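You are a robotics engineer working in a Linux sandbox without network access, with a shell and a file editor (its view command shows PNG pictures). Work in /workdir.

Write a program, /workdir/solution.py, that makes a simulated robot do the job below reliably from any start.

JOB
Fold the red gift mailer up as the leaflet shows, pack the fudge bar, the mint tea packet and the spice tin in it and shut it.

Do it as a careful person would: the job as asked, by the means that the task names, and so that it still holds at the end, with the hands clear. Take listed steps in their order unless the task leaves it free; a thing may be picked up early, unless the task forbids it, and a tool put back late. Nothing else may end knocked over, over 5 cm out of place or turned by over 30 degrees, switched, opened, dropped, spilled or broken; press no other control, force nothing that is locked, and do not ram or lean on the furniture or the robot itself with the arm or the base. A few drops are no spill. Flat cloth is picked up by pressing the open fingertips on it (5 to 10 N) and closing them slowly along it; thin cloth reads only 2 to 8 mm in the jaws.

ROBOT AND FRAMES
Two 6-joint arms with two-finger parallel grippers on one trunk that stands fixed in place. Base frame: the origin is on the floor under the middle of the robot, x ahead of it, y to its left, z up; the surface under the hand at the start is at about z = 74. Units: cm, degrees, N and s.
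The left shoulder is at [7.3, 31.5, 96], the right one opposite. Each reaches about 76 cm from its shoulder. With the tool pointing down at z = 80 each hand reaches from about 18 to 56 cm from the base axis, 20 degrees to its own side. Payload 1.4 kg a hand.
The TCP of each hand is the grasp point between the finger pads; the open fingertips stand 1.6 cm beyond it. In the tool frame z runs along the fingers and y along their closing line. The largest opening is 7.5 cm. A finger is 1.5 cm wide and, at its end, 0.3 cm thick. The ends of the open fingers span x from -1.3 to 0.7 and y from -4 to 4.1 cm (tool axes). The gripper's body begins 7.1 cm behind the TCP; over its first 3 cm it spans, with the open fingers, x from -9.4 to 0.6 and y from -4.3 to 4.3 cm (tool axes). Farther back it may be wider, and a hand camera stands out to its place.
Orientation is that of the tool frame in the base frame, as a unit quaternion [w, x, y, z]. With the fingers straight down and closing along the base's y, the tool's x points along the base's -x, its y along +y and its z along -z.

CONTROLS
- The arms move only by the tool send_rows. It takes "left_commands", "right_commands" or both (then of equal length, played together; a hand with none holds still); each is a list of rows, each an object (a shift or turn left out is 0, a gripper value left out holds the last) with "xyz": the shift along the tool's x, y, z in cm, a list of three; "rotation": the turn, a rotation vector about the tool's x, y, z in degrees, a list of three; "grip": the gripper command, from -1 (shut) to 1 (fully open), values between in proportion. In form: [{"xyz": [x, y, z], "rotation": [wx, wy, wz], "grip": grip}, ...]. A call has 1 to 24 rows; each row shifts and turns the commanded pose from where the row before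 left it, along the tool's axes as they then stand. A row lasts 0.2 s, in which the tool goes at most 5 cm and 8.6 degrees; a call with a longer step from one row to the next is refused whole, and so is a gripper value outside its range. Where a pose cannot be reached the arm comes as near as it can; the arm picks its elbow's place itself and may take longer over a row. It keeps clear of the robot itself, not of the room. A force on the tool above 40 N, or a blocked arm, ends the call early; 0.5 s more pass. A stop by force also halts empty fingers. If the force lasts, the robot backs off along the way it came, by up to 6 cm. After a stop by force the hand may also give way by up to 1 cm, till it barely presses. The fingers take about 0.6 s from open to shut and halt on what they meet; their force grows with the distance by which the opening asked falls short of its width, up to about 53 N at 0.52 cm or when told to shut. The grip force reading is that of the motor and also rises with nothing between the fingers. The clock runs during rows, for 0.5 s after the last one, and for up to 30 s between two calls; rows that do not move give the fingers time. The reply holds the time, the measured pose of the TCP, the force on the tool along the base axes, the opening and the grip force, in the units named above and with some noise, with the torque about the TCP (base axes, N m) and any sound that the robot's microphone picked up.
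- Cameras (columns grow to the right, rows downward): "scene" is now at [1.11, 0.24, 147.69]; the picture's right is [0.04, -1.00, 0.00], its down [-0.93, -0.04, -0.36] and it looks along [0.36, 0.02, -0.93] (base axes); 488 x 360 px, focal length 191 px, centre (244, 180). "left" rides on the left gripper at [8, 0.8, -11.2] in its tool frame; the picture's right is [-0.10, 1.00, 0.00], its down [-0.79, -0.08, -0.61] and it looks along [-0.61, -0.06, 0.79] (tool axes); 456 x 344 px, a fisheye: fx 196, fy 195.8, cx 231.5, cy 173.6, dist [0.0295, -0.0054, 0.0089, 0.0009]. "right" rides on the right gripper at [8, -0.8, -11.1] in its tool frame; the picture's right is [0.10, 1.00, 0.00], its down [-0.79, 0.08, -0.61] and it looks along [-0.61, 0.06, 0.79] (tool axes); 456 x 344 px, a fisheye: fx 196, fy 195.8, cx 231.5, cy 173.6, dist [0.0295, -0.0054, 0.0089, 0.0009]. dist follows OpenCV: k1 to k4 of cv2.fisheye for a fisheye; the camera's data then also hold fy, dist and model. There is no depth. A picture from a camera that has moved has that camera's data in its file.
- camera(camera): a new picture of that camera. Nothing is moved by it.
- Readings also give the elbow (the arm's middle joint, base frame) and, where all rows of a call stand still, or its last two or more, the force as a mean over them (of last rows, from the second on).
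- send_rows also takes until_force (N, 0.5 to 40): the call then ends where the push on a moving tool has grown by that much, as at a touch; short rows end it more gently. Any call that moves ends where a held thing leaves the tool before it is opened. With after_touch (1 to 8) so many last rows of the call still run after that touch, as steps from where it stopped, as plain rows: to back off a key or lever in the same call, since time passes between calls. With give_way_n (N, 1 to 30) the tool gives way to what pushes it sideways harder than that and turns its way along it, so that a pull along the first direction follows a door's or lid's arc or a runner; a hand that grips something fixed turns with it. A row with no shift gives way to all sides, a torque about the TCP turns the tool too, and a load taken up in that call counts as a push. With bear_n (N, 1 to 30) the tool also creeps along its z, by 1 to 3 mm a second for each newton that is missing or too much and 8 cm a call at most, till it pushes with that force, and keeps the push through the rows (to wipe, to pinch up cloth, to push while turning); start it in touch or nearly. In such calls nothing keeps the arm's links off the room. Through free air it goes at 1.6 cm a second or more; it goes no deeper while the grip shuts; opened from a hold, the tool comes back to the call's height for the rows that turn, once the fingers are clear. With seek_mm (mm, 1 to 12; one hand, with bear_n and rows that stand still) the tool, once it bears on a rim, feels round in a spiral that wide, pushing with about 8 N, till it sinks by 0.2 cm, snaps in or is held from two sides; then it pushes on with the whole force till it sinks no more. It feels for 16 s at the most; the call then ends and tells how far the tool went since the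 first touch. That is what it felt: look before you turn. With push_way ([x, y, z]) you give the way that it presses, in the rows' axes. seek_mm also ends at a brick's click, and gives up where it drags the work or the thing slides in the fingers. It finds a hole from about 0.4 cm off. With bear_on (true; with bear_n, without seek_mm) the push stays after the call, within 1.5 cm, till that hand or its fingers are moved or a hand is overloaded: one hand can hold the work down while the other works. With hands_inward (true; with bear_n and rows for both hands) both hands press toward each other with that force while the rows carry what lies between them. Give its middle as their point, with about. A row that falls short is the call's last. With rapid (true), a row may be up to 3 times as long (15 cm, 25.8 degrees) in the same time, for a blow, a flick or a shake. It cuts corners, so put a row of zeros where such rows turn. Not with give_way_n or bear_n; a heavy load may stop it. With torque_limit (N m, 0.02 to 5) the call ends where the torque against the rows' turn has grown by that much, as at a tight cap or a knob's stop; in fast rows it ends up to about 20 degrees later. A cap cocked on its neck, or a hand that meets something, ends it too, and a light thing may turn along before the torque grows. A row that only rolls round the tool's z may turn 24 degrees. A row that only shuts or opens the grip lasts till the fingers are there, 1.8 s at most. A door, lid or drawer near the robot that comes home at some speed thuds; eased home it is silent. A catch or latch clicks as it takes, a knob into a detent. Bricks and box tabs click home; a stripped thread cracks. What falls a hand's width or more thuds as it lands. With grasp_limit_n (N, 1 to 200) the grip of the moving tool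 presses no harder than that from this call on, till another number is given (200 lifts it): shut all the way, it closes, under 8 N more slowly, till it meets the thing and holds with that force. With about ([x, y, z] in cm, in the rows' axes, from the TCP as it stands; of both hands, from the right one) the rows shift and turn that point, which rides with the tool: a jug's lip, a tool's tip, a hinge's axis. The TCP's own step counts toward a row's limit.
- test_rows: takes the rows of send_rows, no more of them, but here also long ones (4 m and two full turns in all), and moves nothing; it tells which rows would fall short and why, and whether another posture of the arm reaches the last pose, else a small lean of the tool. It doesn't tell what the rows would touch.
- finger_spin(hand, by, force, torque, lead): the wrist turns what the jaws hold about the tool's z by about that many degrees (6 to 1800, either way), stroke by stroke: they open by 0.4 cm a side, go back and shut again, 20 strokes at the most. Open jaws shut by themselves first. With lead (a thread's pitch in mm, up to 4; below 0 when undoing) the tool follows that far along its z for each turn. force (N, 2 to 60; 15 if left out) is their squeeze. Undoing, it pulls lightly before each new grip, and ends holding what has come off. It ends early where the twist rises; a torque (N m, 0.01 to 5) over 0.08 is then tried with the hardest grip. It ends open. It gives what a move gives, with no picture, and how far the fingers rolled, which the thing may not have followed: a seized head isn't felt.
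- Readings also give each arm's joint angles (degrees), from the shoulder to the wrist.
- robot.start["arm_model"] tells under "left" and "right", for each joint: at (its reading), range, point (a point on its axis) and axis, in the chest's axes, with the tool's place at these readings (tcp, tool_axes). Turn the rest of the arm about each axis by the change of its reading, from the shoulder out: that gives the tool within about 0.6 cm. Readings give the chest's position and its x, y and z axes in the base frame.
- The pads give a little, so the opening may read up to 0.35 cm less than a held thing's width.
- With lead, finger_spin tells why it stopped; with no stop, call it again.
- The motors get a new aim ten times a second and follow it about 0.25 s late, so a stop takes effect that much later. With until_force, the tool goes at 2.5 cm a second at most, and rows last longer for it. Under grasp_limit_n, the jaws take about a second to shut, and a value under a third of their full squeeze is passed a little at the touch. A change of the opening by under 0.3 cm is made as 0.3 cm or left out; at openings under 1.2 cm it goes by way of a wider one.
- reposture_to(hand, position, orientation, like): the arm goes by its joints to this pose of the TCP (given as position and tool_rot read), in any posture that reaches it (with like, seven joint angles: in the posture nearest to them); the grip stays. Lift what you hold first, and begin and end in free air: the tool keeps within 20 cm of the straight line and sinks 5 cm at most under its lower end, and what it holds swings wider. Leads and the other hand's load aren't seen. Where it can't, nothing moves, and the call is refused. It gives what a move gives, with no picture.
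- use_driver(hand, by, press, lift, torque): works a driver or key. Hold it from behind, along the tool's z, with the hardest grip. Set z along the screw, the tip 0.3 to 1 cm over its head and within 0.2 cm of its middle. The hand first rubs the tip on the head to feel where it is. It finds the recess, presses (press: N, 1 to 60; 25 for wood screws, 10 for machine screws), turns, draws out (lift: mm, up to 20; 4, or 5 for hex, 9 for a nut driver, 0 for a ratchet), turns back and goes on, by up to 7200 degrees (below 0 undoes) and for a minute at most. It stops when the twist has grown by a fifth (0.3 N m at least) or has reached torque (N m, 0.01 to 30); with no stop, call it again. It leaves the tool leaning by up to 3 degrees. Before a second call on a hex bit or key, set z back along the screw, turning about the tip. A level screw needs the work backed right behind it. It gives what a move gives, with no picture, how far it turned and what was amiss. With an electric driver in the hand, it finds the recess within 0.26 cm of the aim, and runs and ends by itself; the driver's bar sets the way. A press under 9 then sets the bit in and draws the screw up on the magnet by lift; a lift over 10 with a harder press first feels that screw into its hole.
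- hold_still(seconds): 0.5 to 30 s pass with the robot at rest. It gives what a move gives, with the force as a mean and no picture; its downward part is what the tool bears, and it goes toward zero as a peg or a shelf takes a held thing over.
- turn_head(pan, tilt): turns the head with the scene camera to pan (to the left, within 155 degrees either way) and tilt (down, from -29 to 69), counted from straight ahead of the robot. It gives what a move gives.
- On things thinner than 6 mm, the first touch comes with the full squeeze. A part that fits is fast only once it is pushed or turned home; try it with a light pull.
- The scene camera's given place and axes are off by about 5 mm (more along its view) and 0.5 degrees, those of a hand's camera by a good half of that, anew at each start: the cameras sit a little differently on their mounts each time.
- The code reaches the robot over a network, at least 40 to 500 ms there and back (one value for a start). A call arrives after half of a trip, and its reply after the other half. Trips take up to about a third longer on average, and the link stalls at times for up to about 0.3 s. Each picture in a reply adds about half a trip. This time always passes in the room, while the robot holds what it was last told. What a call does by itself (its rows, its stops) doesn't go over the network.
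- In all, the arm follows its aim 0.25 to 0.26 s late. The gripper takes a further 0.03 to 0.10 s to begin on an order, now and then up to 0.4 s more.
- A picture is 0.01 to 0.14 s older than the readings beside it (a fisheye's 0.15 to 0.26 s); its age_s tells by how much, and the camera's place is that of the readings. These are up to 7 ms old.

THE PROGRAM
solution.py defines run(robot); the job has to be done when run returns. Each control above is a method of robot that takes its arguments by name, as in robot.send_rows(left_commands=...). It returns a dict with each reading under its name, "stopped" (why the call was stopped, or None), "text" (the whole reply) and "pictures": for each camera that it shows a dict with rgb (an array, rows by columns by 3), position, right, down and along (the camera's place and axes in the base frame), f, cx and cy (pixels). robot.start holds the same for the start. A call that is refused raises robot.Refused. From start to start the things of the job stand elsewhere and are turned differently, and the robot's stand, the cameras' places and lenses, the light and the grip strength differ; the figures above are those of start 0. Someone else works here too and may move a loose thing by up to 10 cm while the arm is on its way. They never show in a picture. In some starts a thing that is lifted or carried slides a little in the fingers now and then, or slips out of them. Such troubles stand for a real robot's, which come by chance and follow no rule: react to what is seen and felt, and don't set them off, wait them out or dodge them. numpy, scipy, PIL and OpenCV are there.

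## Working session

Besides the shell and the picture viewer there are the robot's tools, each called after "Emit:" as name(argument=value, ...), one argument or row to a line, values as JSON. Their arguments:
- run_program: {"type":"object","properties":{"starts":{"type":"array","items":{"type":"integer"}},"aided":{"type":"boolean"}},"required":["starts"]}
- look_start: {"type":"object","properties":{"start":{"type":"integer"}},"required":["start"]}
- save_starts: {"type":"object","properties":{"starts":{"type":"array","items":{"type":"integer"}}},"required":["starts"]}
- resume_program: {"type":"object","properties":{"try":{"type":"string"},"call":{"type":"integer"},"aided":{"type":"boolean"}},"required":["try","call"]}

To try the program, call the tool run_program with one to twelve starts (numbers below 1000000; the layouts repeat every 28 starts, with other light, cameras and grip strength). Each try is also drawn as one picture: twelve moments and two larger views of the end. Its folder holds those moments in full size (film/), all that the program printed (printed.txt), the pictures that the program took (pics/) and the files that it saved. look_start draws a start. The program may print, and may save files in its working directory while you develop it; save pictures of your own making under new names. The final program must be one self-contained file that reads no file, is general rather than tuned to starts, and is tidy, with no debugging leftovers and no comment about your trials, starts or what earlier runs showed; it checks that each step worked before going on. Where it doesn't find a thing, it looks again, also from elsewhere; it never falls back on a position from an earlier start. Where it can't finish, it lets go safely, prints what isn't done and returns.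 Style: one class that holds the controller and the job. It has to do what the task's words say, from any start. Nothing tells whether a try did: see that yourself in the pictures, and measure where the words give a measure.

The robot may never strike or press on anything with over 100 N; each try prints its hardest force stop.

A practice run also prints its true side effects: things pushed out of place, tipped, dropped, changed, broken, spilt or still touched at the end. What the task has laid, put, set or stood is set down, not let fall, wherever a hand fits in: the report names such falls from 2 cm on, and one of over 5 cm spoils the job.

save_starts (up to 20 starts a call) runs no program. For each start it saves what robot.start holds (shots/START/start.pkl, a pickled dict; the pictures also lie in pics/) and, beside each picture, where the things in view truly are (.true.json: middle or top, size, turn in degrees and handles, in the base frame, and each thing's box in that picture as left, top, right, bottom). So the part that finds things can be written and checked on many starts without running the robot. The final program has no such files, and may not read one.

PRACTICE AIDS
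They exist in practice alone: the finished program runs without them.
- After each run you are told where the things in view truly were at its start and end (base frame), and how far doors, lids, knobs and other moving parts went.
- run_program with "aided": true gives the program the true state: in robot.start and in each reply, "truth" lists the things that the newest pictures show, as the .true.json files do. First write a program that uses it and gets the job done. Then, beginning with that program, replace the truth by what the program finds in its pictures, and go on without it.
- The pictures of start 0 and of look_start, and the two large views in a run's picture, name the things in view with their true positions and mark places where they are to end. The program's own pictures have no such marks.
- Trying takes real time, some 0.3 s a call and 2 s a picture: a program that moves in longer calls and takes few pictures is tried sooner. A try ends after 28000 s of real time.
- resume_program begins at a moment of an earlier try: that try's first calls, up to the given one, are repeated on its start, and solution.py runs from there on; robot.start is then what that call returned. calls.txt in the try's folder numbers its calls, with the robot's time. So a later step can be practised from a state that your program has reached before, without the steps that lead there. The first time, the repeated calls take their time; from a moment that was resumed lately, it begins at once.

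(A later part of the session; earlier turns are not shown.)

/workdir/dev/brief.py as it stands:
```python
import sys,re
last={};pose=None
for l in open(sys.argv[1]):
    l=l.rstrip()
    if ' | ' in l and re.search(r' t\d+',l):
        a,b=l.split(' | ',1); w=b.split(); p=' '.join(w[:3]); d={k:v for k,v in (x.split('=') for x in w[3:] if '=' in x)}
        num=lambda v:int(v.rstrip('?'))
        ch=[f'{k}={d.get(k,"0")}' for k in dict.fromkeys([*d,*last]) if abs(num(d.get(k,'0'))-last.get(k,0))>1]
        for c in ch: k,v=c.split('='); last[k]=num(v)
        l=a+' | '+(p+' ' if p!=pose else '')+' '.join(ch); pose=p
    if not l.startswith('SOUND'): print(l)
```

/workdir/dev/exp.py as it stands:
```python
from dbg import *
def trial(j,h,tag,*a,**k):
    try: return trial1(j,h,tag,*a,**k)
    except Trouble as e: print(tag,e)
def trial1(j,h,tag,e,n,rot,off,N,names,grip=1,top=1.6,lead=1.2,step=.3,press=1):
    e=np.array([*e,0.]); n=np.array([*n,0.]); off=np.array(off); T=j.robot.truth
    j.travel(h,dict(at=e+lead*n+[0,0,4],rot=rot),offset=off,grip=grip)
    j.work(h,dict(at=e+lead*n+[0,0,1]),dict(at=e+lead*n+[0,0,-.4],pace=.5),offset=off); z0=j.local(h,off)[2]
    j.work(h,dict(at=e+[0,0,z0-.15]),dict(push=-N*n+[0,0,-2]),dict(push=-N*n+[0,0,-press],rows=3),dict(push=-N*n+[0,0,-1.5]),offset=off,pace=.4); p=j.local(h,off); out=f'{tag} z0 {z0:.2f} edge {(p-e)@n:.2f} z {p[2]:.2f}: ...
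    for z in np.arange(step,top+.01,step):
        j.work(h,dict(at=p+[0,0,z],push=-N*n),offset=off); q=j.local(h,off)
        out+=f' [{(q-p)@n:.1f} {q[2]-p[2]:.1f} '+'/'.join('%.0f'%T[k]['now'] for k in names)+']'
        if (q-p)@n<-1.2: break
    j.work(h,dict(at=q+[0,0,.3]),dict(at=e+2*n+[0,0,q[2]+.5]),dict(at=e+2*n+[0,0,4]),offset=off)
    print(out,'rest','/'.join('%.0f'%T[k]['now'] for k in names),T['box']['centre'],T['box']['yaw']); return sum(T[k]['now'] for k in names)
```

```bash
cd /workdir; cat sum.sh show.sh; cat dev/stub2.py; tail -75 runs/101_start56/out.txt | cut -c1-260
```

```text
#!/bin/bash
# usage: sum.sh RUN : troubles, repeats and the last state of each start
for d in runs/$1_start*; do echo "--- $d $(grep -c '>>' $d/out.txt) steps: $(grep '>>' $d/out.txt | sed 's/^[0-9]* >> the //; s/ |.*//; s/ is not.*//' | uniq -c | awk '$1>1{n=$1; $1=""; printf "%s x%s;",$0,n}')"
grep "TROUBLE\|ABORT\|Error\|Trouble\|^NOTE" $d/out.txt | grep -v heard | sed 's/ |.*//; s/(the readings.*//; s/; the commanded.*//' | cut -c1-130 | head -${N:-6}
grep " L " $d/out.txt | tail -1 | sed 's/ l[fb]e=[0-9?]*//g; s/ r[fb]e=[0-9?]*//g; s/ [lr][oti]=[0-9?]*//g' | cut -c1-150; done
#!/bin/bash
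# usage: show.sh RUNDIR [first-call last-call]
python3 /workdir/dev/brief.py /workdir/runs/$1/out.txt | grep -v "${X:-^==\|seen\|gripped\| set d\|plan\|pushed\|L align\|more d}" | awk -v a=${2:-0} -v b=${3:-9999} '{n=($1~/^[0-9]+$/)?$1:($2~/^[0-9]+$/?$2:n)} n>=a&&n<=b' | cut -c1-${W:-150}
import sys; sys.path.insert(0,'/workdir/dev')
from exp import *
LAY={0:(32,9,-108),1:(38,-14,31),2:(32,11,-82),7:(37,5,50),8:(39,-12,44),13:(44,1,-97),14:(35,15,-106),17:(34,2,-74),18:(42,2,-97),20:(38,7,-80),24:(34,10,138),26:(40,-4,-61)}
ABORT={0:10,1:10,2:20,7:30,8:40,14:48,17:30,18:10,20:40,26:20}
class Inj(Dev):
    lay=None; abort=None; block=False; stray=None; miss=0
    def calibrate(s):
        Dev.calibrate(s); s.lay=min(LAY,key=lambda k:np.abs(np.array(LAY[k])-[*s.x[:2],(np.degrees(s.x[5])+180)%360-180]).sum()); s.abort=ABORT.get(s.lay); s.block=s.lay in(24,); print('LAYOUT',s.lay)
        s.stray={1:(43,-11),17:(42,10)}.get(s.lay); s.miss={2:6.5,13:-5}.get(s.lay,0); s.late={18:(39,-8),20:(41,-12)}.get(s.lay)
    def drag(s,hand,to):
        s.take_front(hand); s.x[:2]=to; s.work(hand,dict(at=(3.2,-5.9,4.2),pace=.7)); s.free_hands(); s.look(1); print('INJECT stray',to)
    def bend_flap(s,hand):
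        Dev.bend_flap(s,hand)
        if s.stray: s.drag('left' if s.stray[1]<0 else 'right',s.stray); s.stray=None
    def catch_flap(s,hand):
        if s.late and s.front_holder:
            s.pinned.clear(); s.x[:2]=s.late; s.work('left',dict(at=(3.2,-5.9,4.2),pace=.7)); s.late=None; s.free_hands(); s.look(1); print('INJECT late')
            raise Trouble('injected')
        return Dev.catch_flap(s,hand)
    def check_lid(s,hand,stop,lean):
        if s.abort is not None and lean>=s.abort and sys._getframe(1).f_code.co_name=='shut_lid': s.abort=None; stop=dict(stop,at=stop['at']-[0,0,9]); print('INJECT',lean)
        Dev.check_lid(s,hand,stop,lean)
    def is_free(s,n,y): return Dev.is_free(s,n,y) and not(s.block and len(s.done)==2 and n!='spice tin')
    def rake(s,n):
        if len(s.done)==2: s.block=False
        Dev.rake(s,n); s.shoot('scene'); s.items()
    def carry(s,hand,name,*stops):
        if s.miss and len(stops)==4:
            stops=[stops[0]]+[dict(st,at=st['at']+[0,s.miss,0]) for st in stops[1:]]; s.miss=0; print('INJECT miss')
        return Dev.carry(s,hand,name,*stops)
    def pack(s,n): Dev.pack(s,n); s.items()
def job(j): j.patience=5; j.do_job()
def run(robot): main(robot,job,Inj)
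522 laid d 0.0,1.1,2.4 at -0.2,0.9,2.6 F 1,-3,6 | 39.0,0.2,74.1 -89 t0 front=91 back=89 lid=-27 flap=72? lfe=90? lbe=90? lw=-11 lo=90 lt=80 li=99 rfe=90? rbe=90? ro=90 rt=80 ri=99
526 L pack<pack [-0.3,-0.4,-0.4 back+5 lid-11] | 39.0,0.2,74.1 -89 t0 front=90? back=86 lid=-18 flap=68? lfe=90? lbe=90? lw=-11 lo=90 lt=80 li=99 rfe=90? rbe=90? ro=90 rt=80 ri=99
  items fud [39.9, 3.3, 75.2] box [-3.8, 1.5, 1.2] -180 t0 | min [39.7, -2.6, 75.2] box [2.1, 1.4, 1.2] -179 t0 | spi [39.9, 0.2, 77.0] box [-0.7, 1.5, 3.0] 173 t0
526 >> the left wing is not folded | 39.0,0.2,74.1 -89 t0 front=90? back=86 lid=-18 flap=68? lfe=90? lbe=90? lw=-11 lo=90 lt=80 li=99 rfe=90? rbe=90? ro=90 rt=80 ri=99
== 526 call 526 t=1047.1
530 L take_front<fold_wing [-0.3,-0.3,-0.6 flap-4] | 39.0,0.2,74.1 -89 t0 front=91 back=89 lid=-27 flap=72 lfe=90? lbe=90? lw=-10? lo=90 lt=80 li=99 rfe=90? rbe=90? ro=90 rt=80 ri=99
536 L take_front<fold_wing [-0.4,0.0,-1.3] | 39.2,0.3,74.1 -90 t0 front=91 back=89 lid=-27 flap=71 lfe=90? lbe=90? lw=-11? lo=90 lt=80 li=99 rfe=90? rbe=90? ro=90 rt=80 ri=99
536 front held 0.22 d 3.7,-5.8,4.2 at 3.8,-5.6,3.9 F -0,1,16 | 39.2,0.3,74.1 -90 t0 front=91 back=89 lid=-27 flap=71 lfe=90? lbe=90? lw=-11? lo=90 lt=80 li=99 rfe=90? rbe=90? ro=90 rt=80 ri=99
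538 half d -7.7,3.2,14.4 at -7.7,3.1,14.2 F -2,0,-5 | 39.2,0.3,74.1 -90 t0 front=91 back=91 lid=-22 flap=72 lfe=90? lbe=90? lw=99 lo=90 lt=80 li=99 rfe=90? rbe=90? ro=90 rt=80 ri=99
539 over d -3.6,8.3,13.0 at -3.8,8.4,12.9 F -2,-5,5 | 39.2,0.3,74.1 -90 t0 front=91 back=88 lid=-36 flap=72 lfe=90? lbe=90? lw=170 lo=90 lt=80 li=99 rfe=90? rbe=90? ro=90 rt=80 ri=99
546 L fold_wing<step2 [-0.3,-0.2,-1.2] | 39.2,0.3,74.1 -90 t0 front=91 back=89 lid=-27 flap=70? lfe=90? lbe=90? lw=101 lo=90 lt=80 li=99 rfe=90? rbe=89 ro=90 rt=80 ri=99
546 >> the right wing is not folded | 39.2,0.3,74.1 -90 t0 front=91 back=89 lid=-27 flap=70? lfe=90? lbe=90? lw=101? lo=90 lt=80 li=99 rfe=90? rbe=89 ro=90 rt=80 ri=99
== 546 call 546 t=1084.0
554 L take_front<fold_wing [-0.2,-0.3,-0.5] | 39.5,0.5,74.1 -89 t0 front=91 back=89 lid=-27 flap=72 lfe=90? lbe=90? lw=101 lo=90 lt=80 li=99 rfe=89? rbe=90? ro=90 rt=80 ri=99
560 L take_front<fold_wing [-0.4,-0.4,-0.3] | 39.4,0.5,74.1 -89 t0 front=91 back=89 lid=-27 flap=71 lfe=90? lbe=90? lw=101 lo=90 lt=80 li=99 rfe=89? rbe=90? ro=90 rt=80 ri=99
560 front held 0.24 d -3.3,-5.7,4.2 at -3.3,-5.6,3.7 F -2,-4,17 | 39.4,0.5,74.1 -89 t0 front=91 back=89 lid=-27 flap=71 lfe=90? lbe=90? lw=101 lo=90 lt=80 li=99 rfe=89? rbe=90? ro=90 rt=80 ri=99
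562 half d 7.4,3.3,14.4 at 7.4,3.4,14.6 F 2,0,-5 | 39.4,0.5,74.1 -89 t0 front=91 back=91 lid=-23 flap=72 lfe=90? lbe=90? lw=101 lo=90 lt=80 li=99 rfe=89? rbe=90? rw=104 ro=90 rt=80 ri=99
563 over d 3.6,8.2,13.1 at 3.7,8.4,13.3 F 3,-4,3 | 39.4,0.5,74.1 -89 t0 front=91 back=88 lid=-34 flap=72 lfe=90? lbe=90? lw=101 lo=90 lt=80 li=99 rfe=89? rbe=90? rw=167 ro=90 rt=80 ri=99
570 L fold_wing<step2 [-0.3,-0.4,0.0 rw+4] | 39.4,0.5,74.1 -89 t0 front=91 back=89 lid=-27 flap=72 lfe=90? lbe=89 lw=101 lo=90 lt=80 li=99 rfe=89? rbe=90? rw=98 ro=90 rt=80 ri=99
570 >> the lid is not shut | 39.4,0.5,74.1 -89 t0 front=91 back=89 lid=-27 flap=72? lfe=90? lbe=89 lw=101 lo=90 lt=80 li=99 rfe=89? rbe=90? rw=98? ro=90 rt=80 ri=99
== 570 call 570 t=1131.5
572 caught d 3.5,3.8,16.8 at 3.5,3.1,17.5 F 1,-3,6 | 39.4,0.5,74.1 -89 t0 front=91 back=90 lid=-15 flap=114 lfe=90? lbe=89 lw=101 lo=90 lt=80 li=99 rfe=89? rbe=90? rw=98 ro=90 rt=80 ri=99?
573 w 3.89 d 3.5,2.7,16.6 at 3.1,2.6,17.4 F -0,9,6 | 39.4,0.5,74.1 -89 t0 front=91 back=90 lid=-3 flap=114 lfe=90? lbe=89 lw=101 lo=90 lt=80 li=99 rfe=89? rbe=90? rw=98 ro=90 rt=80 ri=99?
578 w 3.58 d 3.5,0.7,15.7 at 3.1,0.5,16.6 F -0,4,5 | 39.4,0.5,74.1 -89 t0 front=91 back=90 lid=12 flap=114 lfe=90? lbe=89? lw=101 lo=90 lt=80 li=99 rfe=89? rbe=90? rw=98 ro=90 rt=80 ri=99
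INJECT 10
579 TROUBLE the lid does not follow | 39.4,0.5,74.1 -89 t0 front=91 back=90 lid=3 flap=73 lfe=90? lbe=89? lw=101 lo=90 lt=80 li=99 rfe=89? rbe=90? rw=98 ro=90 rt=80 ri=99
581 L insist<insist [-0.1,-0.3,-0.5 lid+7 rw+5] | 39.4,0.5,74.1 -89 t0 front=89? back=91 flap=71? lfe=90? lbe=90 lw=101 lo=90 lt=80 li=99 rfe=89? rbe=90? rw=98 ro=90 rt=80 ri=99
581 >> the lid is not shut | 39.4,0.5,74.1 -89 t0 front=89? back=91 flap=71? lfe=90? lbe=90 lw=101 lo=90 lt=80 li=99 rfe=89? rbe=90? rw=98 ro=90 rt=80 ri=99
== 581 call 581 t=1164.8
585 L view_lid<close_lid [-0.1,-0.4,-0.7] | 39.4,0.5,74.1 -89 t0 front=91 back=90 lid=3 flap=73 lfe=90? lbe=90? lw=101 lo=90 lt=80 li=99 rfe=89? rbe=90? rw=98 ro=90 rt=80 ri=99
587 caught d 3.5,-0.8,14.6 at 3.8,-1.5,14.0 F 2,-8,3 | 40.2,0.5,74.1 -87 t0 front=91 back=90 lid=17 flap=114 lfe=90? lbe=90? lw=101 lo=90 lt=80 li=99 rfe=89? rbe=90? rw=98 ro=90 rt=80 ri=99
STOP 588 stopped in row 6 (right hand): the held thing left the tool; [0.1, 0.5, -0.6] [-1.0, -1.2, 0.8]
589 w 3.82 d 3.5,-1.6,13.8 at 3.6,-1.1,14.1 F 2,0,2 | 40.8,0.6,74.1 -86 t0 front=91 back=91 lid=35 flap=111 lfe=90? lbe=90? lw=100 lo=90 lt=80 li=99 rfe=89? rbe=90? rw=98 ro=90 rt=80 ri=99
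590 w 3.84 d 3.5,-2.8,12.2 at 3.8,-3.2,11.7 F -1,4,2 | 40.7,0.5,74.1 -86 t0 front=91 back=91 lid=56 flap=103 lfe=90? lbe=90? lw=100 lo=90 lt=80 li=99 rfe=89? rbe=90? rw=98 ro=90 rt=80 ri=99
591 w 3.82 d 3.5,-3.4,11.0 at 4.0,-4.2,10.2 F -2,5,1 | 40.6,0.5,74.1 -86 t0 front=91 back=91 lid=66 flap=92 lfe=90? lbe=90? lw=100 lo=90 lt=80 li=99 rfe=89? rbe=90? rw=98 ro=90 rt=80 ri=99
592 w 3.79 d 3.5,-3.8,9.7 at 4.3,-5.0,8.4 F -1,5,-0 | 40.6,0.5,74.1 -86 t0 front=91 back=91 lid=77 flap=75 lfe=90? lbe=90? lw=100 lo=90 lt=80 li=99 rfe=89? rbe=90? rw=98 ro=90 rt=80 ri=99
593 w 3.82 d 3.5,-4.0,8.2 at 4.3,-5.1,7.0 F 2,-1,7 | 40.6,0.5,74.1 -86 t0 front=91 back=91 lid=83 flap=74 lfe=90? lbe=90? lw=101 lo=90 lt=80 li=99 rfe=89? rbe=90? rw=98 ro=90 rt=80 ri=99
595 pushed d 3.5,-1.2,7.6 at 3.2,-0.3,8.3 F 2,1,10 | 40.7,0.5,74.1 -86 t0 front=91 back=91 lid=86 flap=60 lfe=90? lbe=90? lw=100 lo=90 lt=80 li=99 rfe=89? rbe=90? rw=98 ro=90 rt=80 ri=99
599 touched d 0.0,-3.4,7.4 at 1.1,-4.9,6.0 F 1,-0,3 | 41.4,0.3,74.1 -86 t0 front=91 back=91 lid=82 flap=75 lfe=90? lbe=90? lw=100 lo=90 lt=80 li=99 rfe=89? rbe=90? rw=98 ro=90 rt=80 ri=99
599 pressed 4 d 0.0,-3.4,7.4 at 1.1,-4.9,6.0 F 1,-0,3 | 41.4,0.3,74.1 -86 t0 front=91 back=91 lid=82 flap=75 lfe=90? lbe=90? lw=100 lo=90 lt=80 li=99 rfe=89? rbe=90? rw=98 ro=90 rt=80 ri=99
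605 L view_lid<close_lid [-0.5,-0.3,-0.3] | 44.4,-0.7,74.1 -73 t0 front=91 back=90 lid=50 flap=73 lfe=90? lbe=90? lw=100 lo=90 lt=80 li=99 rfe=89? rbe=90? rw=98 ro=90 rt=80 ri=99
605 >> the lid is not shut | 44.4,-0.7,74.1 -73 t0 front=91 back=90 lid=50 flap=73 lfe=90? lbe=90? lw=100 lo=90 lt=80 li=99 rfe=89? rbe=90? rw=98 ro=90 rt=80 ri=99
== 605 call 605 t=1210.1
610 L view_lid<close_lid [-0.5,-0.3,-0.5] | 44.4,-0.7,74.1 -73 t0 front=91 back=90 lid=50 flap=73 lfe=90? lbe=90? lw=100 lo=90 lt=80 li=99 rfe=89? rbe=90? rw=98 ro=90 rt=80 ri=99
612 caught d 3.5,-2.9,12.0 at 3.5,-4.3,10.8 F -1,-8,1 | 45.4,-0.4,74.1 -70 t0 front=91 back=90 lid=65 flap=74 lfe=90? lbe=90? lw=100 lo=90 lt=80 li=99 rfe=89? rbe=90? rw=98 ro=90 rt=80 ri=99
613 w 3.84 d 3.5,-3.4,11.0 at 3.6,-3.9,10.0 F 0,6,-1 | 46.0,-0.2,74.1 -69 t0 front=91 back=91 lid=70 flap=74 lfe=90? lbe=90? lw=100 lo=90 lt=80 li=99 rfe=89? rbe=90? rw=98 ro=90 rt=80 ri=99
614 w 3.84 d 3.5,-3.8,9.7 at 4.0,-5.2,8.1 F 2,5,-0 | 46.0,-0.2,74.1 -69 t0 front=91 back=91 lid=81 flap=72 lfe=90? lbe=90? lw=100 lo=90 lt=80 li=99 rfe=89? rbe=90? rw=98 ro=90 rt=80 ri=99
615 w 3.84 d 3.5,-4.0,8.2 at 4.0,-5.3,6.9 F 1,5,0 | 46.0,-0.2,74.1 -69 t0 front=91 back=91 lid=84 flap=67 lfe=90? lbe=90? lw=100 lo=90 lt=80 li=99 rfe=89? rbe=90? rw=98 ro=90 rt=80 ri=99
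617 pushed d 3.5,-1.2,7.6 at 3.1,-0.7,8.1 F -0,0,10 | 46.1,-0.2,74.1 -69 t0 front=91 back=91 lid=86 flap=59 lfe=90? lbe=90? lw=100 lo=90 lt=80 li=99 rfe=89? rbe=90? rw=98 ro=90 rt=80 ri=99
620 touched d 0.0,-3.4,7.4 at 0.5,-5.0,6.2 F 0,0,3 | 46.1,-0.2,74.1 -69 t0 front=91 back=91 lid=79 flap=77 lfe=90? lbe=90? lw=100 lo=90 lt=80 li=99 rfe=89? rbe=90? rw=98 ro=90 rt=80 ri=99
620 pressed 4 d 0.0,-3.4,7.4 at 0.5,-5.0,6.2 F 0,0,3 | 46.1,-0.2,74.1 -69 t0 front=91 back=91 lid=79 flap=77 lfe=90? lbe=90? lw=100 lo=90 lt=80 li=99 rfe=89? rbe=90? rw=98 ro=90 rt=80 ri=99
626 L view_lid<close_lid [-0.4,-0.6,-0.2 flap+8] | 48.7,-0.3,74.1 -58 t0 front=91 back=90 lid=52 flap=72 lfe=89? lbe=90? lw=100 lo=90 lt=80 li=99 rfe=89? rbe=90? rw=98 ro=90 rt=80 ri=99
626 >> the lid is not shut | 48.7,-0.3,74.1 -58 t0 front=91 back=90 lid=52 flap=72 lfe=89? lbe=90? lw=100 lo=90 lt=80 li=99 rfe=89? rbe=90? rw=98 ro=90 rt=80 ri=99
== 626 call 626 t=1254.5
627 TROUBLE the right hand cannot reach [53.0, -18.0, 86.0] | 48.7,-0.3,74.1 -58 t0 front=91? back=89 lid=52 flap=73 lfe=89? lbe=90? lw=100 lo=90 lt=80 li=99 rfe=89? rbe=90? rw=98 ro=90 rt=80 ri=99?
628 L insist<insist [-0.4,-0.7,-0.8] | 48.7,-0.3,74.1 -58 t0 front=89? back=89 lid=52 flap=73 lfe=89? lbe=90? lw=100 lo=90 lt=80 li=99 rfe=89? rbe=90? rw=98 ro=90 rt=80 ri=99?
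628 >> the lid is not shut | 48.7,-0.3,74.1 -58 t0 front=89? back=89 lid=52 flap=73 lfe=89? lbe=90? lw=100 lo=90 lt=80 li=99 rfe=89? rbe=90? rw=98 ro=90 rt=80 ri=99?
== 628 call 628 t=1260.4
628 TROUBLE the right hand cannot reach [53.0, -18.0, 86.0] | 48.7,-0.3,74.1 -58 t0 front=89? back=89 lid=52 flap=73 lfe=89? lbe=90? lw=100 lo=90 lt=80 li=99 rfe=89? rbe=90? rw=98 ro=90 rt=80 ri=99?
629 L insist<insist [-0.4,-0.7,-0.9] | 48.7,-0.3,74.1 -58 t0 front=89? back=89 lid=52 flap=73 lfe=89? lbe=90? lw=100 lo=90 lt=80 li=99 rfe=89? rbe=90? rw=98 ro=90 rt=80 ri=99?
t call last):
  File "solution.py", line 32, in job
def job(j): j.patience=5; j.do_job()
  
  File "/workdir/dev/sol.py", line 2052, in do_job
self.insist('the lid is not shut', lambda: self.shut, self.close_lid, tries=5)

  File "/workdir/dev/dbg.py", line 80, in insist
MailerJob.insist(s,what,done,step2,*a,**k)

  File "/workdir/dev/sol.py", line 1974, in insist
raise Trouble(what)
sol.Trouble: the lid is not shut

== end call 629 t=1260.4
```

```bash
cd /workdir; cat src/20_see.py
```

```text
    # ---------------------------------------------------------------- the mailer's model

    def build_model(self):
        """Samples the panels' edges, and draws a map that tells the panel at each place of the flat blank."""
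        self.panel_map = np.full((1000, 1100), -1, np.int16)
        points, normals, panels = [], [], []
        self.moved_by = np.zeros((len(NAMES), len(NAMES)), bool)
        for i, (parent, _, _, outline) in enumerate(PANELS.values()):
            outline = np.array(outline, float)
            cv2.fillPoly(self.panel_map, [np.round((outline + [27.5, 16]) * 320 - 8).astype(np.int32)], i, shift=4)
            if parent:
                self.moved_by[i] = self.moved_by[NAMES.index(parent)]
                self.moved_by[i, i] = True
            for a, b in zip(outline, np.roll(outline, -1, 0)):
                count = int(np.linalg.norm(b - a) / .7)
                along = unit(b - a)
                for t in (np.arange(count) + 1) / (count + 1):
                    points.append([*(a + (b - a) * t), CARD / 2])
                    normals.append([along[1], -along[0], 0])
                    panels.append(i)
        self.edge_points, self.edge_normals, self.edge_panels = np.array(points), np.array(normals), np.array(panels)

    def frame(self, x=None):
        """Origin and axes of the mailer."""
        x = self.x if x is None else x
        return x[:3] + TABLE * UP, turn([x[3], x[4], 0]) @ turn(x[5] * UP)

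    def angle(self, name):
        return np.degrees(self.x[CREASE[name]])

    def unfold(self, x):
        """For each panel the map from the flat blank to the base frame, and the twist of its crease."""
        shift, rot = self.frame(x)
        rots, shifts, twists = [rot], [shift], [np.zeros(6)]
        for name in NAMES[1:]:
            parent, pivot, axis, _ = PANELS[name]
            i, pivot, axis = NAMES.index(parent), np.array([*pivot, CARD / 2]), np.array([*axis, 0.])
            at, way = rots[i] @ pivot + shifts[i], rots[i] @ axis
            rots.append(rots[i] @ turn(axis * x[CREASE[name]]))
            shifts.append(at - rots[-1] @ pivot)
            twists.append(np.r_[way, cross(at, way)])
        return np.array(rots), np.array(shifts), np.array(twists)

    def cast(self, rots, shifts, origin, rays, panels=np.arange(len(NAMES))):
        """The nearest of some panels (-1 for none) that each ray meets, and its distance."""
        starts = np.einsum('kij,ki->kj', rots[panels], origin - shifts[panels])[:, None]
        ways = rays @ rots[panels]
        depth = (CARD / 2 - starts[..., 2]) / np.where(np.abs(ways[..., 2]) < 1e-6, 1e-6, ways[..., 2])
        columns, rows = (np.clip((starts[..., i] + depth * ways[..., i] + corner) * 20, 0, last).astype(int)
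                         for i, corner, last in ((0, 27.5, 1099), (1, 16, 999)))
        hit = (self.panel_map[rows, columns] == panels[:, None]) & (depth > 0)
        depth = np.where(hit, depth, np.inf)
        return np.where(hit.any(0), panels[depth.argmin(0)], -1), depth.min(0)

    # ---------------------------------------------------------------- cameras

    def shoot(self, camera):
        """Takes a picture and keeps with it what the fitting needs."""
        view = dict(self.robot.camera(camera=camera)['pictures'][camera], name=camera)
        view['at'] = np.array(view['position'], float)
        view['axes'] = Rotation.from_matrix(np.column_stack([view['right'], view['down'], view['along']])).as_matrix()
        view['error'] = np.zeros(7)
        view['arms'] = {hand: (self.joints(hand), self.reading[hand + '_gripper_width']) for hand in HANDS}
        if camera in HANDS:
            view['q'] = self.read_joints(camera)
            view['bend'] = self.bend(camera, view['q'])
            p, rot = self.chain(camera, view['q'])[:2]
            view['at'], view['axes'] = (view['at'] - p) @ rot, rot.T @ view['axes']
        return self.develop(view)

    def develop(self, view):
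        rgb = cv2.GaussianBlur(view['rgb'].astype(np.float32), (0, 0), .7)
        view['light'] = np.log(rgb.sum(2) + 20)
        view['red'] = rgb[..., 0] - 1.25 * rgb[..., 1]
        view['redness'] = (rgb[..., 0] - rgb[..., 1]) / (rgb[..., 0] + rgb[..., 1] + 10)
        view['clear'] = self.clear_of_robot(view)
        tint = -np.diff(np.log(rgb + 6))
        pixel = self.pixels(view, self.table_grid(1, 0)[22:-22, 28:56])
        pixel = pixel[(sample(view['clear'], pixel) > 0) & (sample(view['redness'], pixel) < .28)]
        for i, name in enumerate(('warm', 'yellow')):
            view[name] = tint[..., i] - (np.median(sample(tint[..., i], pixel)) if len(pixel) else 0)
        return view

    def place_camera(self, view, x=None):
        """A view's camera pose, the pose of what carries it, and the twists of its mount and of the view's own error."""
        x = self.x if x is None else x
        name = view['name']
        if name in HANDS:
            p, rot, points, axes = self.chain(name, view['q'] + view['bend'] + x[OFFSET[name]] + view['error'][:6])
        else:
            p, rot = np.zeros(3), np.eye(3)
        mount = x[MOUNT[name]] + (0 if name in HANDS else view['error'][:6])
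        at, look = p + rot @ (view['at'] + mount[:3]), rot @ turn(mount[3:]) @ view['axes']
        mount_twists = np.block([[np.zeros((3, 3)), rot.T], [rot.T, cross(at, rot.T)]])
        return at, look, (p, rot), mount_twists, np.hstack([axes, cross(points, axes)]) if name in HANDS else mount_twists

    def project(self, view, local, x=None):
        """Pixels of points given in a camera's own axes."""
        scale = 1 + (self.x if x is None else x)[LENS[view['name']]]
        if view.get('model') == 'fisheye':
            radius = np.hypot(local[..., 0], local[..., 1]) + 1e-9
            theta = np.minimum(np.arctan2(radius, local[..., 2]), 1.5)
            scale = scale * theta * np.polyval([*view['dist'][::-1], 1], theta ** 2) / radius
        else:
            scale = scale / np.maximum(local[..., 2], 1)
        return local[..., :2] * scale[..., None] * [view['f'], view.get('fy', view['f'])] + [view['cx'], view['cy']]

    def pixels(self, view, points):
        at, look = self.place_camera(view)[:2]
        return self.project(view, (points - at) @ look)

    def clear_of_robot(self, view):
        """Mask of the pixels that neither the arms nor the fisheye's rim hide."""
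        height, width = view['rgb'].shape[:2]
        mask = np.zeros((height, width), np.uint8)
        mask[4:-4, 4:-4] = 1
        if view['name'] in HANDS:
            mask &= cv2.circle(np.zeros_like(mask), (width // 2, height // 2), width // 2 - 10, 1, -1)
        at, look = self.place_camera(view)[:2]
        for hand, (q, opening) in view['arms'].items():
            p, rot, points, _ = self.chain(hand, q)
            own = hand == view['name']
            if own:
                p, rot = self.place_camera(view)[2]
            for hull in self.hand_hulls(opening)[:4 if own else 5]:
                local = (p + filled(hull) @ rot.T - at) @ look
                local = local[unit(local)[:, 2] > .15]
                if len(local) > 2:
                    corners = cv2.convexHull(np.round(self.project(view, local)).astype(np.int32))
                    cv2.fillConvexPoly(mask, corners, 0)
                    cv2.polylines(mask, [corners], True, 0, 7)
            for a, b in [] if own else zip(points[1:5], points[2:6]):
                for local in (np.linspace(a, b, 10) - at) @ look:
                    if unit(local)[2] > .2:
                        radius = view['f'] * 4.8 / max(np.linalg.norm(local), 6)
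                        cv2.circle(mask, tuple(int(v) for v in self.project(view, local)), int(radius), 0, -1)
        return mask

    # ---------------------------------------------------------------- fitting the model to pictures

    def visible_edges(self, view, x, rots, shifts):
        """The model's edge points that a view should show: place, panel, pixel, outward normal and kind."""
        at, look = self.place_camera(view, x)[:2]
        rot, panels = rots[self.edge_panels], self.edge_panels
        middle = np.einsum('nij,nj->ni', rot, self.edge_points) + shifts[panels]
        outward, face = np.einsum('nij,nj->ni', rot, self.edge_normals), rot[:, :, 2]
        distance = np.linalg.norm(middle - at, axis=1)
        ray = (middle - at) / distance[:, None]
        slant = (ray * face).sum(1)
        points = middle - face * np.sign(slant)[:, None] * CARD / 2
        across = unit(cross(ray, cross(face, outward)))
        across *= np.sign((across * outward).sum(1))[:, None]
        pixel = self.project(view, (points - at) @ look, x)
        along = unit(self.project(view, (points + .05 * cross(face, outward) - at) @ look, x) - pixel)
        normal = along[:, ::-1] * [1, -1]
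        normal *= np.sign(((self.project(view, (points + .05 * across - at) @ look, x) - pixel) * normal).sum(1))[:, None]
        margin = across * (2.5 / view['f'])
        inside, _ = self.cast(rots, shifts, at, ray - margin)
        outside, behind = self.cast(rots, shifts, at, ray + margin)
        beyond, _ = self.cast(rots, shifts, at, ray + 2 * margin)
        contrast = np.abs((face * rots[outside, :, 2]).sum(1)) < .8
        silhouette = (outside < 0) & (beyond < 0)
        overlap = (outside >= 0) & (outside != panels) & ((behind > distance + 2) | contrast & (behind > distance - 1))
        keep = (inside == panels) & (np.abs(slant) > .12) & (silhouette | overlap) & (((points - at) @ look)[:, 2] > 1)
        for reach in (-3, 3):
            keep &= sample(view['clear'], pixel + reach * normal) > 0
        return points[keep], panels[keep], pixel[keep], normal[keep], silhouette[keep]

    def edge_strength(self, view, pixel, normal, silhouette, steps):
        """How much each place along the normals looks like the edge: red to not red, or a step of light."""
        places = pixel[:, None] + steps[:, None] * normal[:, None]
        red, light = sample(view['red'], places), sample(view['light'], places)
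        inner = sample(view['red'], places - 2.5 * normal[:, None])
        is_red = sample(view['redness'], places - 2.5 * normal[:, None]) > .3
        stays_red = sample(view['redness'], places + 2.5 * normal[:, None]) > .3
        fall = -gaussian_filter1d(red, 1.2, order=1, mode='nearest') * 6 / np.maximum(inner, 15)
        step = np.abs(gaussian_filter1d(light, 1.2, order=1, mode='nearest')) * 30
        strength = np.where(silhouette[:, None], fall * ~stays_red, np.minimum(step, .6 + .1 * step) * stays_red)
        return strength * is_red * (sample(view['clear'], places) > 0)

    def best_step(self, strength, steps, reach):
        """Offset of the likeliest edge along each normal, and its strength."""
        peaks = (strength[:, 1:-1] >= strength[:, :-2]) & (strength[:, 1:-1] >= strength[:, 2:])
        best = (peaks * strength[:, 1:-1] * np.exp(-.5 * (steps[1:-1] / reach) ** 2)).argmax(1) + 1
        before, peak, after = (strength[np.arange(len(best)), best + k] for k in (-1, 0, 1))
        between = np.clip(.5 * (after - before) / np.maximum(2 * peak - before - after, 1e-6), -.5, .5)
        return steps[best] + .5 * between, peak

    def finger_edges(self, view, x, steps, reach):
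        """Matches the open fingers' outlines, which tell how the camera sits on the hand."""
        at, look, (p, rot) = self.place_camera(view, x)[:3]
        points, normals = [], []
        for side in (1, -1):
            for i, (a, b) in enumerate(np.array(FINGER_EDGES) * [1, side, 1]):
                line = p + np.linspace(a, b, 2 + int(np.linalg.norm(b - a) / .5)) @ rot.T
                pixel = self.project(view, (line - at) @ look, x)
                normal = unit(np.gradient(pixel, axis=0))[:, ::-1] * [1, -1]
                points.append(line)
                normals.append(normal * np.sign(normal[:, :1]) * side * (1 if i < 2 else -1))
        points, normal = np.vstack(points), np.vstack(normals)
        places = self.project(view, (points - at) @ look, x)[:, None] + steps[:, None] * normal[:, None]
        rise = gaussian_filter1d(sample(view['rgb'][..., 0].astype(np.float32), places), 1.6, order=1, mode='nearest') / 15
        found, strength = self.best_step(rise, steps, reach)
        return points, normal, found, np.clip(2 * strength - .6, 0, 1)

    def wrenches(self, view, x, points, normal):
        """How far each edge moves along its normal in the picture, for a twist of its point and for the lens."""
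        at, look = self.place_camera(view, x)[:2]
        local = (points - at) @ look
        pixel = self.project(view, local, x)
        pull = np.stack([((self.project(view, local + .01 * row, x) - pixel) * normal).sum(1) for row in look], 1) * 100
        return np.hstack([cross(points, pull), pull]), ((pixel - [view['cx'], view['cy']]) * normal).sum(1)

    def fit(self, views, reaches=(6, 4, 3, 2, 1.5, 1.5), start=None, fingers=False):
        """Fits the estimate to the edges in some views. Gives the state, its covariance and the edges' agreement."""
        x = (self.x if start is None else start).copy()
        size = SIZE + 7 * len(views)
        prior = np.zeros((size, size))
        prior[:SIZE, :SIZE] = np.linalg.inv(self.cov)
        for i, view in enumerate(views):
            spread = np.radians([.12, .12, .15, .25, .25, .3]) if view['name'] in HANDS else [.03] * 3 + [.0005] * 3
            own = np.arange(7) + SIZE + 7 * i
            prior[own, own] = np.r_[spread, .3] ** -2.
            view['error'] = np.zeros(7)
        for reach in reaches:
            steps = np.arange(-2 * reach - 1, 2 * reach + 1.1, .5)
            rots, shifts, twists = self.unfold(x)
            pose_twists = np.block([[np.zeros((3, 3)), np.eye(3)], [np.eye(3), cross(shifts[0], np.eye(3))]])
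            normal_matrix = prior.copy()
            gradient = -prior @ np.concatenate([x - self.x] + [view['error'] for view in views])
            seen, matched = np.zeros(len(NAMES)), np.zeros(len(NAMES))
            for i, view in enumerate(views):
                name, own = view['name'], SIZE + 7 * i
                mount_twists, own_twists = self.place_camera(view, x)[3:]
                points, panels, pixel, normal, silhouette = self.visible_edges(view, x, rots, shifts)
                found, strength = self.best_step(self.edge_strength(view, pixel, normal, silhouette, steps), steps, reach)
                miss = found - view['error'][6] * silhouette
                trust = np.clip(3 * strength - .6, 0, 1) * np.where(silhouette, 1, .3)
                wrench, zoom = self.wrenches(view, x, points, normal)
                jac = np.zeros((len(points), size))
                jac[:, POSE] = wrench @ pose_twists.T
                jac[:, 6:22] = (wrench @ twists.T * self.moved_by[panels])[:, 1:]
                jac[:, MOUNT[name]] = -wrench @ mount_twists.T
                jac[:, own:own + 6] = -wrench @ own_twists.T
                jac[:, own + 6], jac[:, LENS[name]] = silhouette, zoom
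                if name in HANDS:
                    jac[:, OFFSET[name]] = jac[:, own:own + 6]
                np.add.at(seen, panels, np.where(silhouette, 1, .3))
                np.add.at(matched, panels, trust * (np.abs(miss) < 1.5))
                if fingers and name in HANDS:
                    points, normal, finger_miss, finger_trust = self.finger_edges(view, x, steps, reach)
                    wrench, zoom = self.wrenches(view, x, points, normal)
                    more = np.zeros((len(points), size))
                    more[:, MOUNT[name]], more[:, LENS[name]] = -wrench @ mount_twists.T, zoom
                    jac, miss, trust = np.vstack([jac, more]), np.r_[miss, finger_miss], np.r_[trust, finger_trust]
                weight = trust / (1 + (miss / (.6 * reach)) ** 2) ** 2 / max(1, .6 * reach) ** 2
                normal_matrix += (jac.T * weight) @ jac
                gradient += jac.T @ (weight * miss)
            step = np.linalg.solve(normal_matrix, gradient)
            x += step[:SIZE]
            for i, view in enumerate(views):
                view['error'] = view['error'] + step[SIZE + 7 * i:SIZE + 7 * i + 7]
        return dict(x=x, cov=np.linalg.inv(normal_matrix)[:SIZE, :SIZE], seen=seen, matched=matched,
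                    share=matched.sum() / (seen.sum() + 1), errors=[view['error'] for view in views])

    def accept(self, views, result):
        self.x, self.cov = result['x'], result['cov']
        for view, error in zip(views, result['errors']):
            view['error'] = error
            if view['name'] in HANDS:
                self.drift[view['name']] = error[:6]

    def doubt(self, shift, bend=0.):
        """Widens the estimate of the mailer's place by some cm, and of its bent, loose creases by some degrees."""
        self.cov[POSE, POSE] += np.diag(np.square([shift, shift, 0, 0, 0, shift / 12]))
        for name, i in CREASE.items():
            self.cov[i, i] += np.radians(.05 + np.clip(abs(self.angle(name)) / 3, 0, bend) * (not self.is_fixed(name))) ** 2

    def expect(self, spread, hand='', **angles):
        """Sets creases, those of a side for its hand, to the angles that a move should have left them at."""
        for name, angle in angles.items():
            i = CREASE[name if name in CREASE else f"{hand} {name.replace('_', ' ')}"]
            self.cov[i] = self.cov[:, i] = 0
            self.x[i], self.cov[i, i] = np.radians(angle), np.radians(spread) ** 2

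    def expect_tip(self, tipped):
        """Sets the base flat on the table, or tipped up about its back crease with the back wall flat instead."""
        origin, axes = self.frame()
        hinge, way = origin + axes @ [0, 5.65, 0], np.r_[5.65, -heading(np.degrees(self.x[5]))[:2]] * tipped
        link = np.eye(SIZE)
        link[2:5] = np.outer(way, link[CREASE['back']])
        self.x, self.cov = link @ self.x, link @ self.cov @ link.T
        self.x[:3] = np.r_[hinge[:2], 0] - self.frame()[1] @ [0, 5.65, 0]
        self.cov[2:5, 2:5] += np.radians(2) ** 2 * np.outer(way, way) + 1e-6 * np.eye(3)

    def table_grid(self, cell, height=CARD):
        xs, ys = np.meshgrid(np.arange(5, 95, cell), np.arange(-70, 70, cell))
        return np.stack([xs, ys, np.full_like(xs, TABLE + height)], -1)

    def search(self, view, turns):
        """Slides and turns the mailer's silhouette over the scene picture; gives the state that covers the red best."""
        cell, x = .7, self.x.copy()
        grid = self.table_grid(cell)
        pixel = self.pixels(view, grid)
        red = (np.where(sample(view['redness'], pixel) > .3, 1, -1) * sample(view['clear'], pixel)).astype(np.float32)
        red = cv2.copyMakeBorder(red, 48, 48, 48, 48, cv2.BORDER_CONSTANT, value=0)
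        at = self.place_camera(view)[0]
        patch = np.stack([*np.meshgrid(np.arange(-48, 49) * cell, np.arange(-48, 49) * cell), np.zeros((97, 97))], -1)
        rays = unit(patch + [x[0], x[1], TABLE + CARD] - at).reshape(-1, 3)
        best = -np.inf, x
        for change in turns:
            trial = x.copy()
            trial[5] += np.radians(change)
            shape = (self.cast(*self.unfold(trial)[:2], at, rays)[0] >= 0).reshape(97, 97).astype(np.float32)
            scores = cv2.matchTemplate(red, shape, cv2.TM_CCORR)
            row, column = np.unravel_index(scores.argmax(), scores.shape)
            if scores[row, column] > best[0]:
                trial[:2] = grid[row, column, :2]
                best = scores[row, column], trial
        return best[1]

    def look(self, shift=.4):
        """Brings the estimate up to date, after the mailer may have moved by some cm. Gives the head's view."""
        hands = [hand for hand in HANDS if shift < 3 and abs(self.point(hand)[1]) < 41]
        if hands:
            self.wait(.5)
        self.doubt(shift, 1.5 if hands else .5)
        views = [self.shoot(camera) for camera in ('scene', *hands)]
        self.update(views, shift)
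        return views[0]

    def sight_lines(self, view):
        """A camera's place, rays toward the mailer, and the area of red (above 0) or of other things that each shows."""
        at, look = self.place_camera(view)[:2]
        way = self.frame()[0] + self.frame()[1] @ [0, 5, 4] - at
        step = .7 / np.clip(np.linalg.norm(way), 27, 70)
        turns = np.stack(np.meshgrid(*[np.arange(-1.15, 1.15, step)] * 2), -1).reshape(-1, 2)
        theta = np.linalg.norm(turns, axis=1, keepdims=True)
        local = np.hstack([turns * np.sinc(theta / np.pi), np.cos(theta)])
        local = local[np.linalg.norm(cross(local, way @ look), axis=1) < 34]
        pixel = self.project(view, local)
        lit = np.clip(2 * (sample(view['light'], pixel) - 4.6), 0, 1)
        area = .5 * np.clip((sample(view['redness'], pixel) - .3) / .06, -lit, 1) * sample(view['clear'], pixel)
        return at, local[area != 0] @ look.T, area[area != 0]

    def merit(self, lines, result):
        """How well a fit explains the pictures: by the red that its panels cover, and by their edges."""
        rots, shifts, _ = self.unfold(result['x'])
        covered = sum(area[self.cast(rots, shifts, at, rays)[0] >= 0].sum() for at, rays, area in lines)
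        return covered + (.8 * result['matched'] - .3 * result['seen']).sum()

    def scan(self, lines, x, name):
        """The angle at which a crease's panels cover the red best, and what that gains over its angle in x."""
        moved, x, now = self.moved_by[:, NAMES.index(name)], x.copy(), x[CREASE[name]]
        rots, shifts, _ = self.unfold(x)
        free = [self.cast(rots, shifts, at, rays, np.flatnonzero(~moved))[0] < 0 for at, rays, _ in lines]
        lines = [(at, rays[kept], area[kept]) for (at, rays, area), kept in zip(lines, free)]
        angles, gains = np.r_[now, np.radians(np.arange(*SWING[name.split()[-1]], 6))], []
        for x[CREASE[name]] in angles:
            rots, shifts, _ = self.unfold(x)
            gains.append(sum(area[self.cast(rots, shifts, at, rays, np.flatnonzero(moved))[0] >= 0].sum() for at, rays, area in lines))
        gains = np.array(gains) - gains[0] - 2 * np.abs(angles - now)
        return gains.max(), angles[gains.argmax()]

    def refit(self, views, lines, tipped):
        """Fits the estimate, then tries other angles for the creases that are unsure or whose edges aren't found."""
        spreads, tried = np.degrees(np.sqrt(np.diag(self.cov))), {'back'} if tipped else set()
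        best = self.fit(views)
        best['merit'] = self.merit(lines, best)
        for _ in range(4):
            missed = (best['seen'] - 1.6 * best['matched']) @ self.moved_by
            names = [name for i, name in enumerate(NAMES) if name.split()[-1] in SWING and name not in tried
                     and not self.is_fixed(name) and (missed[i] > 2 or spreads[CREASE[name]] > 4.5)]
            gain, angle, name = max([(*self.scan(lines, best['x'], name), name) for name in names] + [(0, 0, '')])
            if gain < 3:
                break
            tried.add(name)
            kept = self.x.copy(), self.cov.copy()
            self.expect(8, **{name: np.degrees(angle)})
            other = self.fit(views)
            other['merit'] = self.merit(lines, other)
            if other['merit'] > best['merit'] + 3:
                best = other
            else:
                self.x, self.cov = kept
        return best

    def is_fixed(self, name):
        """Whether a latched side holds a crease."""
        words = name.split()
        return bool(self.done) if name in ('front', 'back') else words[0] in self.done and words[-1] != 'wing'

    def update(self, views, shift):
        """Fits the estimate to some views, and searches the table for the mailer if it isn't where it should be."""
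        prior, lines, results = (self.x, self.cov), [self.sight_lines(view) for view in views], []
        may_tip = not self.pinned and 1.5 < self.angle('back') < 55
        for searching in (False, True)[shift >= 3:]:
            for tipped in (False, True)[:1 + may_tip]:
                self.x, self.cov = prior
                self.expect_tip(tipped)
                if searching:
                    self.doubt(3)
                    self.x = self.search(views[0], range(-32, 33, 4))
                results.append(self.refit(views, lines, tipped))
                results[-1]['merit'] -= 10 * searching
            best = max(results, key=lambda result: result['merit'])
            if best['share'] > .6:
                break
        self.accept(views, best)
```

```bash
cd /workdir; cat src/25_table.py | head -100; grep -n "ear is not\|side is not\|TROUBLE\|STOP" runs/101_start80/out.txt | cut -c1-170
```

```text
    # ---------------------------------------------------------------- the table, the leaflet and the treats

    def survey(self, view):
        """Finds the table's near edge as a line x = a + b y, and the leaflet's outline on the table."""
        ys = np.arange(-50, 50.1)
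        a, b = np.meshgrid(np.arange(16, 40, .25), np.linspace(-.08, .08, 17))
        lines = np.stack(np.broadcast_arrays(a[..., None] + b[..., None] * ys, ys, TABLE), -1)
        inner, outer = (self.pixels(view, lines + [step, 0, 0]) for step in (.8, -.8))
        wood = np.hypot(sample(view['warm'], inner), sample(view['yellow'], inner)) < .15
        steps = np.clip(sample(view['light'], inner) - sample(view['light'], outer), -.2, .5) * wood * sample(view['clear'], outer)
        best = steps.sum(2).argmax()
        self.edge = np.array([a.flat[best], b.flat[best]])
        grid = self.table_grid(.5, 0)
        pixel = self.pixels(view, grid)
        paper = (sample(view['warm'] + view['yellow'], pixel) < -.27) & (sample(view['clear'], pixel) > 0)
        paper &= (grid[..., 0] > self.edge[0] + 30) & (np.abs(grid[..., 1]) < 48)
        _, labels, stats, _ = cv2.connectedComponentsWithStats(paper.astype(np.uint8))
        large = np.isin(labels, 1 + np.flatnonzero(stats[1:, cv2.CC_STAT_AREA] > 300))
        outline = cv2.convexHull(np.argwhere(large.T).astype(np.int32)) if large.any() else np.array([[-1, -1]])
        inside = cv2.fillConvexPoly(np.zeros(large.shape, np.uint8), outline, 1)
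        self.leaflet_map = (cv2.distanceTransform(1 - inside, cv2.DIST_L2, 5) - cv2.distanceTransform(inside, cv2.DIST_L2, 5)) / 2

    def from_leaflet(self, points):
        cells = np.clip((points[..., :2] - [5, -70]) * 2, 0, [179, 279]).astype(int)
        return self.leaflet_map[cells[..., 1], cells[..., 0]]

    def from_edge(self, points):
        return points[..., 0] - self.edge[0] - self.edge[1] * points[..., 1]

    def treat_marks(self, view, name, grid):
        """How much each place of a grid shows a treat's colour; for the pale fudge bar, seen from close by, also its print."""
        def closed(mark, gap):
            blot = np.ones((1 + 2 * round(gap / 2 / (grid[0, 1, 0] - grid[0, 0, 0])),) * 2, np.uint8)
            return cv2.morphologyEx((mark * clear).astype(np.float32), cv2.MORPH_CLOSE, blot)

        pixel = self.pixels(view, grid)
        warm, yellow, clear = (sample(view[key], pixel) for key in ('warm', 'yellow', 'clear'))
        wood = (clear > 0) & (np.hypot(warm, yellow) < .25)
        if wood.any():
            warm, yellow = warm - np.median(warm[wood]), yellow - np.median(yellow[wood])
        green = np.clip(-warm / .3 - .3, 0, 1) * (yellow > -.2)
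        if name == 'mint tea packet':
            return [closed(green, .8)]
        if name == 'spice tin':
            return [closed(np.clip(yellow / .4, -.2, 1) * (np.abs(warm) < .15), .8)]
        pale = (closed(green, 2) < .7) & (warm > -.3) & (sample(view['redness'], pixel) < .33)
        cream = closed(np.clip(-(warm + yellow) / .16 - .4, 0, 1) * pale, .8)
        if view['name'] not in HANDS:
            return [cream]
        ink = sample(cv2.morphologyEx(view['light'], cv2.MORPH_BLACKHAT, np.ones((7, 7), np.uint8)), pixel)
        return [cream, closed(np.clip(ink / .08 - .5, 0, 1) * pale, 1.2)]

    def match_treat(self, view, name, grid, yaws):
        """Slides a treat's shape over its marks on a grid of places; gives the best score and (x, y, yaw)."""
        cell, marks = grid[0, 1, 0] - grid[0, 0, 0], self.treat_marks(view, name, grid)
        reach = round(6.5 / cell)
        places = np.stack(np.meshgrid(*[np.arange(-reach, reach + 1) * cell] * 2), -1)
        ray = grid.mean((0, 1)) - self.place_camera(view)[0]
        allowed = (self.from_leaflet(grid) > 2) & (self.from_edge(grid) > -1) & (np.abs(grid[..., 1]) < 60)
        allowed[:reach // 2] = allowed[-reach // 2:] = allowed[:, :reach // 2] = allowed[:, -reach // 2:] = False
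        best = 0., None
        for yaw in yaws:
            if name == 'spice tin':
                outlines = [np.linalg.norm(places, axis=-1) - 1.7]
            else:
                levels = np.linspace(0, -THICK, 5)[:, None, None, None]
                cuts = (np.abs((places + levels * ray[:2] / ray[2]) @ about(UP, yaw)[:2, :2]) - TREATS[name]).max(-1)
                outlines = cuts.min(0), cuts[0] + .3
            scores = allowed
            for mark, outside in zip(marks, outlines):
                inner, ring = np.clip(.5 - outside / cell, 0, 1), np.clip(.5 - (outside - 1.2) / cell, 0, 1)
                shape = inner / inner.sum() - (ring - inner) / (ring - inner).sum()
                score = cv2.filter2D(mark, -1, shape.astype(np.float32), borderType=cv2.BORDER_REPLICATE)
                scores = scores * np.maximum(score, 0) ** (1 / len(marks))
            if scores.max() > best[0]:
                best = scores.max(), np.array([*grid.reshape(-1, 3)[scores.argmax(), :2], yaw])
        return best

    def find_treat(self, view, name, near=None, reach=5.):
        """Where a view shows a treat on the table, anywhere or near a place, or None."""
        def patch(middle, reach, cell):
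            steps = np.arange(-reach, reach + cell / 2, cell)
            return np.stack(np.broadcast_arrays(middle[0] + steps, middle[1] + steps[:, None], TABLE + THICK), -1)

        grid = self.table_grid(.5, THICK) if near is None else patch(near, reach + 3, .25)
        yaws = np.zeros(1) if name == 'spice tin' else np.arange(0, 180, 15.)
        place = self.match_treat(view, name, grid, yaws)[1]
        if place is None:
            return None
        score, place = self.match_treat(view, name, patch(place, 8, .15), place[2] + (yaws - yaws.mean()) / 7)
        self.score = score
        return place if score > (.33 if name == 'spice tin' else .4 if view['name'] in HANDS else .52) else None

    def in_box(self, view, place):
        """Whether a treat that a view shows at a place lies in the box, in truth."""
        at = self.place_camera(view)[0]
        return self.cast(*self.unfold(self.x)[:2], at, unit([[*place[:2], TABLE + THICK] - at]))[0][0] >= 0
19:STOP 96 stopped in row 6 (left hand): the held thing left the tool;  [0.0, -1.1, 0.2] [0.1, 0.5, 0.0]
122:338 >> the right back ear is not in | 39.8,0.8,74.1 -91 t0 front=59 back=100 lid=10 flap=24? lbe=-32 rbe=-41
133:365 >> the right front ear is not in | 41.1,0.3,74.2 -92 t0 front=85 back=88 lid=10 flap=13? lbe=-34? lw=6? rbe=89
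138:374 >> the right side is not latched | 41.1,0.3,74.2 -92 t0 front=85 back=88 lid=10 flap=10? lbe=-34? rfe=90 rbe=89
143:384 >> the right side is not latched | 41.1,0.3,74.2 -92 t0 front=85 back=88 lid=10 flap=7? lbe=-32 rfe=90 rbe=89 ro=6 rt=-11 ri=14
148:392 TROUBLE the right hand is caught | 41.2,0.5,74.2 -91 t0 front=88 back=88 lid=10 flap=5? lbe=-32? rfe=90 rbe=89 ro=70 rt=-8
150:401 >> the right side is not latched | 41.1,0.5,74.1 -92 t0 front=75 back=88 lid=9 flap=3? lbe=-32 rfe=89 rbe=96? ro=32 ri=10
157:415 TROUBLE the right hand is caught | 40.0,0.1,74.2 -90 t0 front=86 back=88 lid=9 lbe=-32? rfe=90 rbe=89 ro=70 rt=-7 ri=-2
159:424 >> the right side is not latched | 39.8,0.2,74.1 -90 t0 front=76 back=87 lid=13 lbe=-32 rfe=89 rbe=94? ro=34 ri=9
166:437 TROUBLE the right hand is caught | 40.4,0.4,74.2 -89 t1 front=87 back=89 lid=9 lbe=-32? rfe=89 rbe=89 ro=70 rt=-7 ri=-2
168:446 >> the right side is not latched | 40.3,0.3,74.1 -90 t0 front=75 back=88 lid=11 lbe=-32 rfe=89 rbe=95? ro=35 ri=8
173:STOP 459 stopped in row 5 (right hand): the force on the tool passed  [0.0, 0.9, 1.9] [-1.7, 3.3, 1.2]
174:459 TROUBLE stopped in row 5 (right hand): the force on the tool passed its limit at 40 N (the readings are from after the stop); the commanded pose is now the measur
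176:470 >> the right side is not latched | 39.6,-0.1,74.1 -91 t0 front=75 back=88 lid=12 flap=-2? lbe=-32 rfe=89 rbe=93? ro=34 ri=8
183:483 TROUBLE the right hand is caught | 40.0,0.2,74.2 -90 t0 front=87 back=89 lid=9 flap=-2? lbe=-33? rfe=89 rbe=89 ro=70 rt=-7 ri=-2
189:self.insist(f'the {hand} side is not latched', lambda: hand in self.done, self.close_side, hand, tries=6)
196:sol.Trouble: the right side is not latched
```

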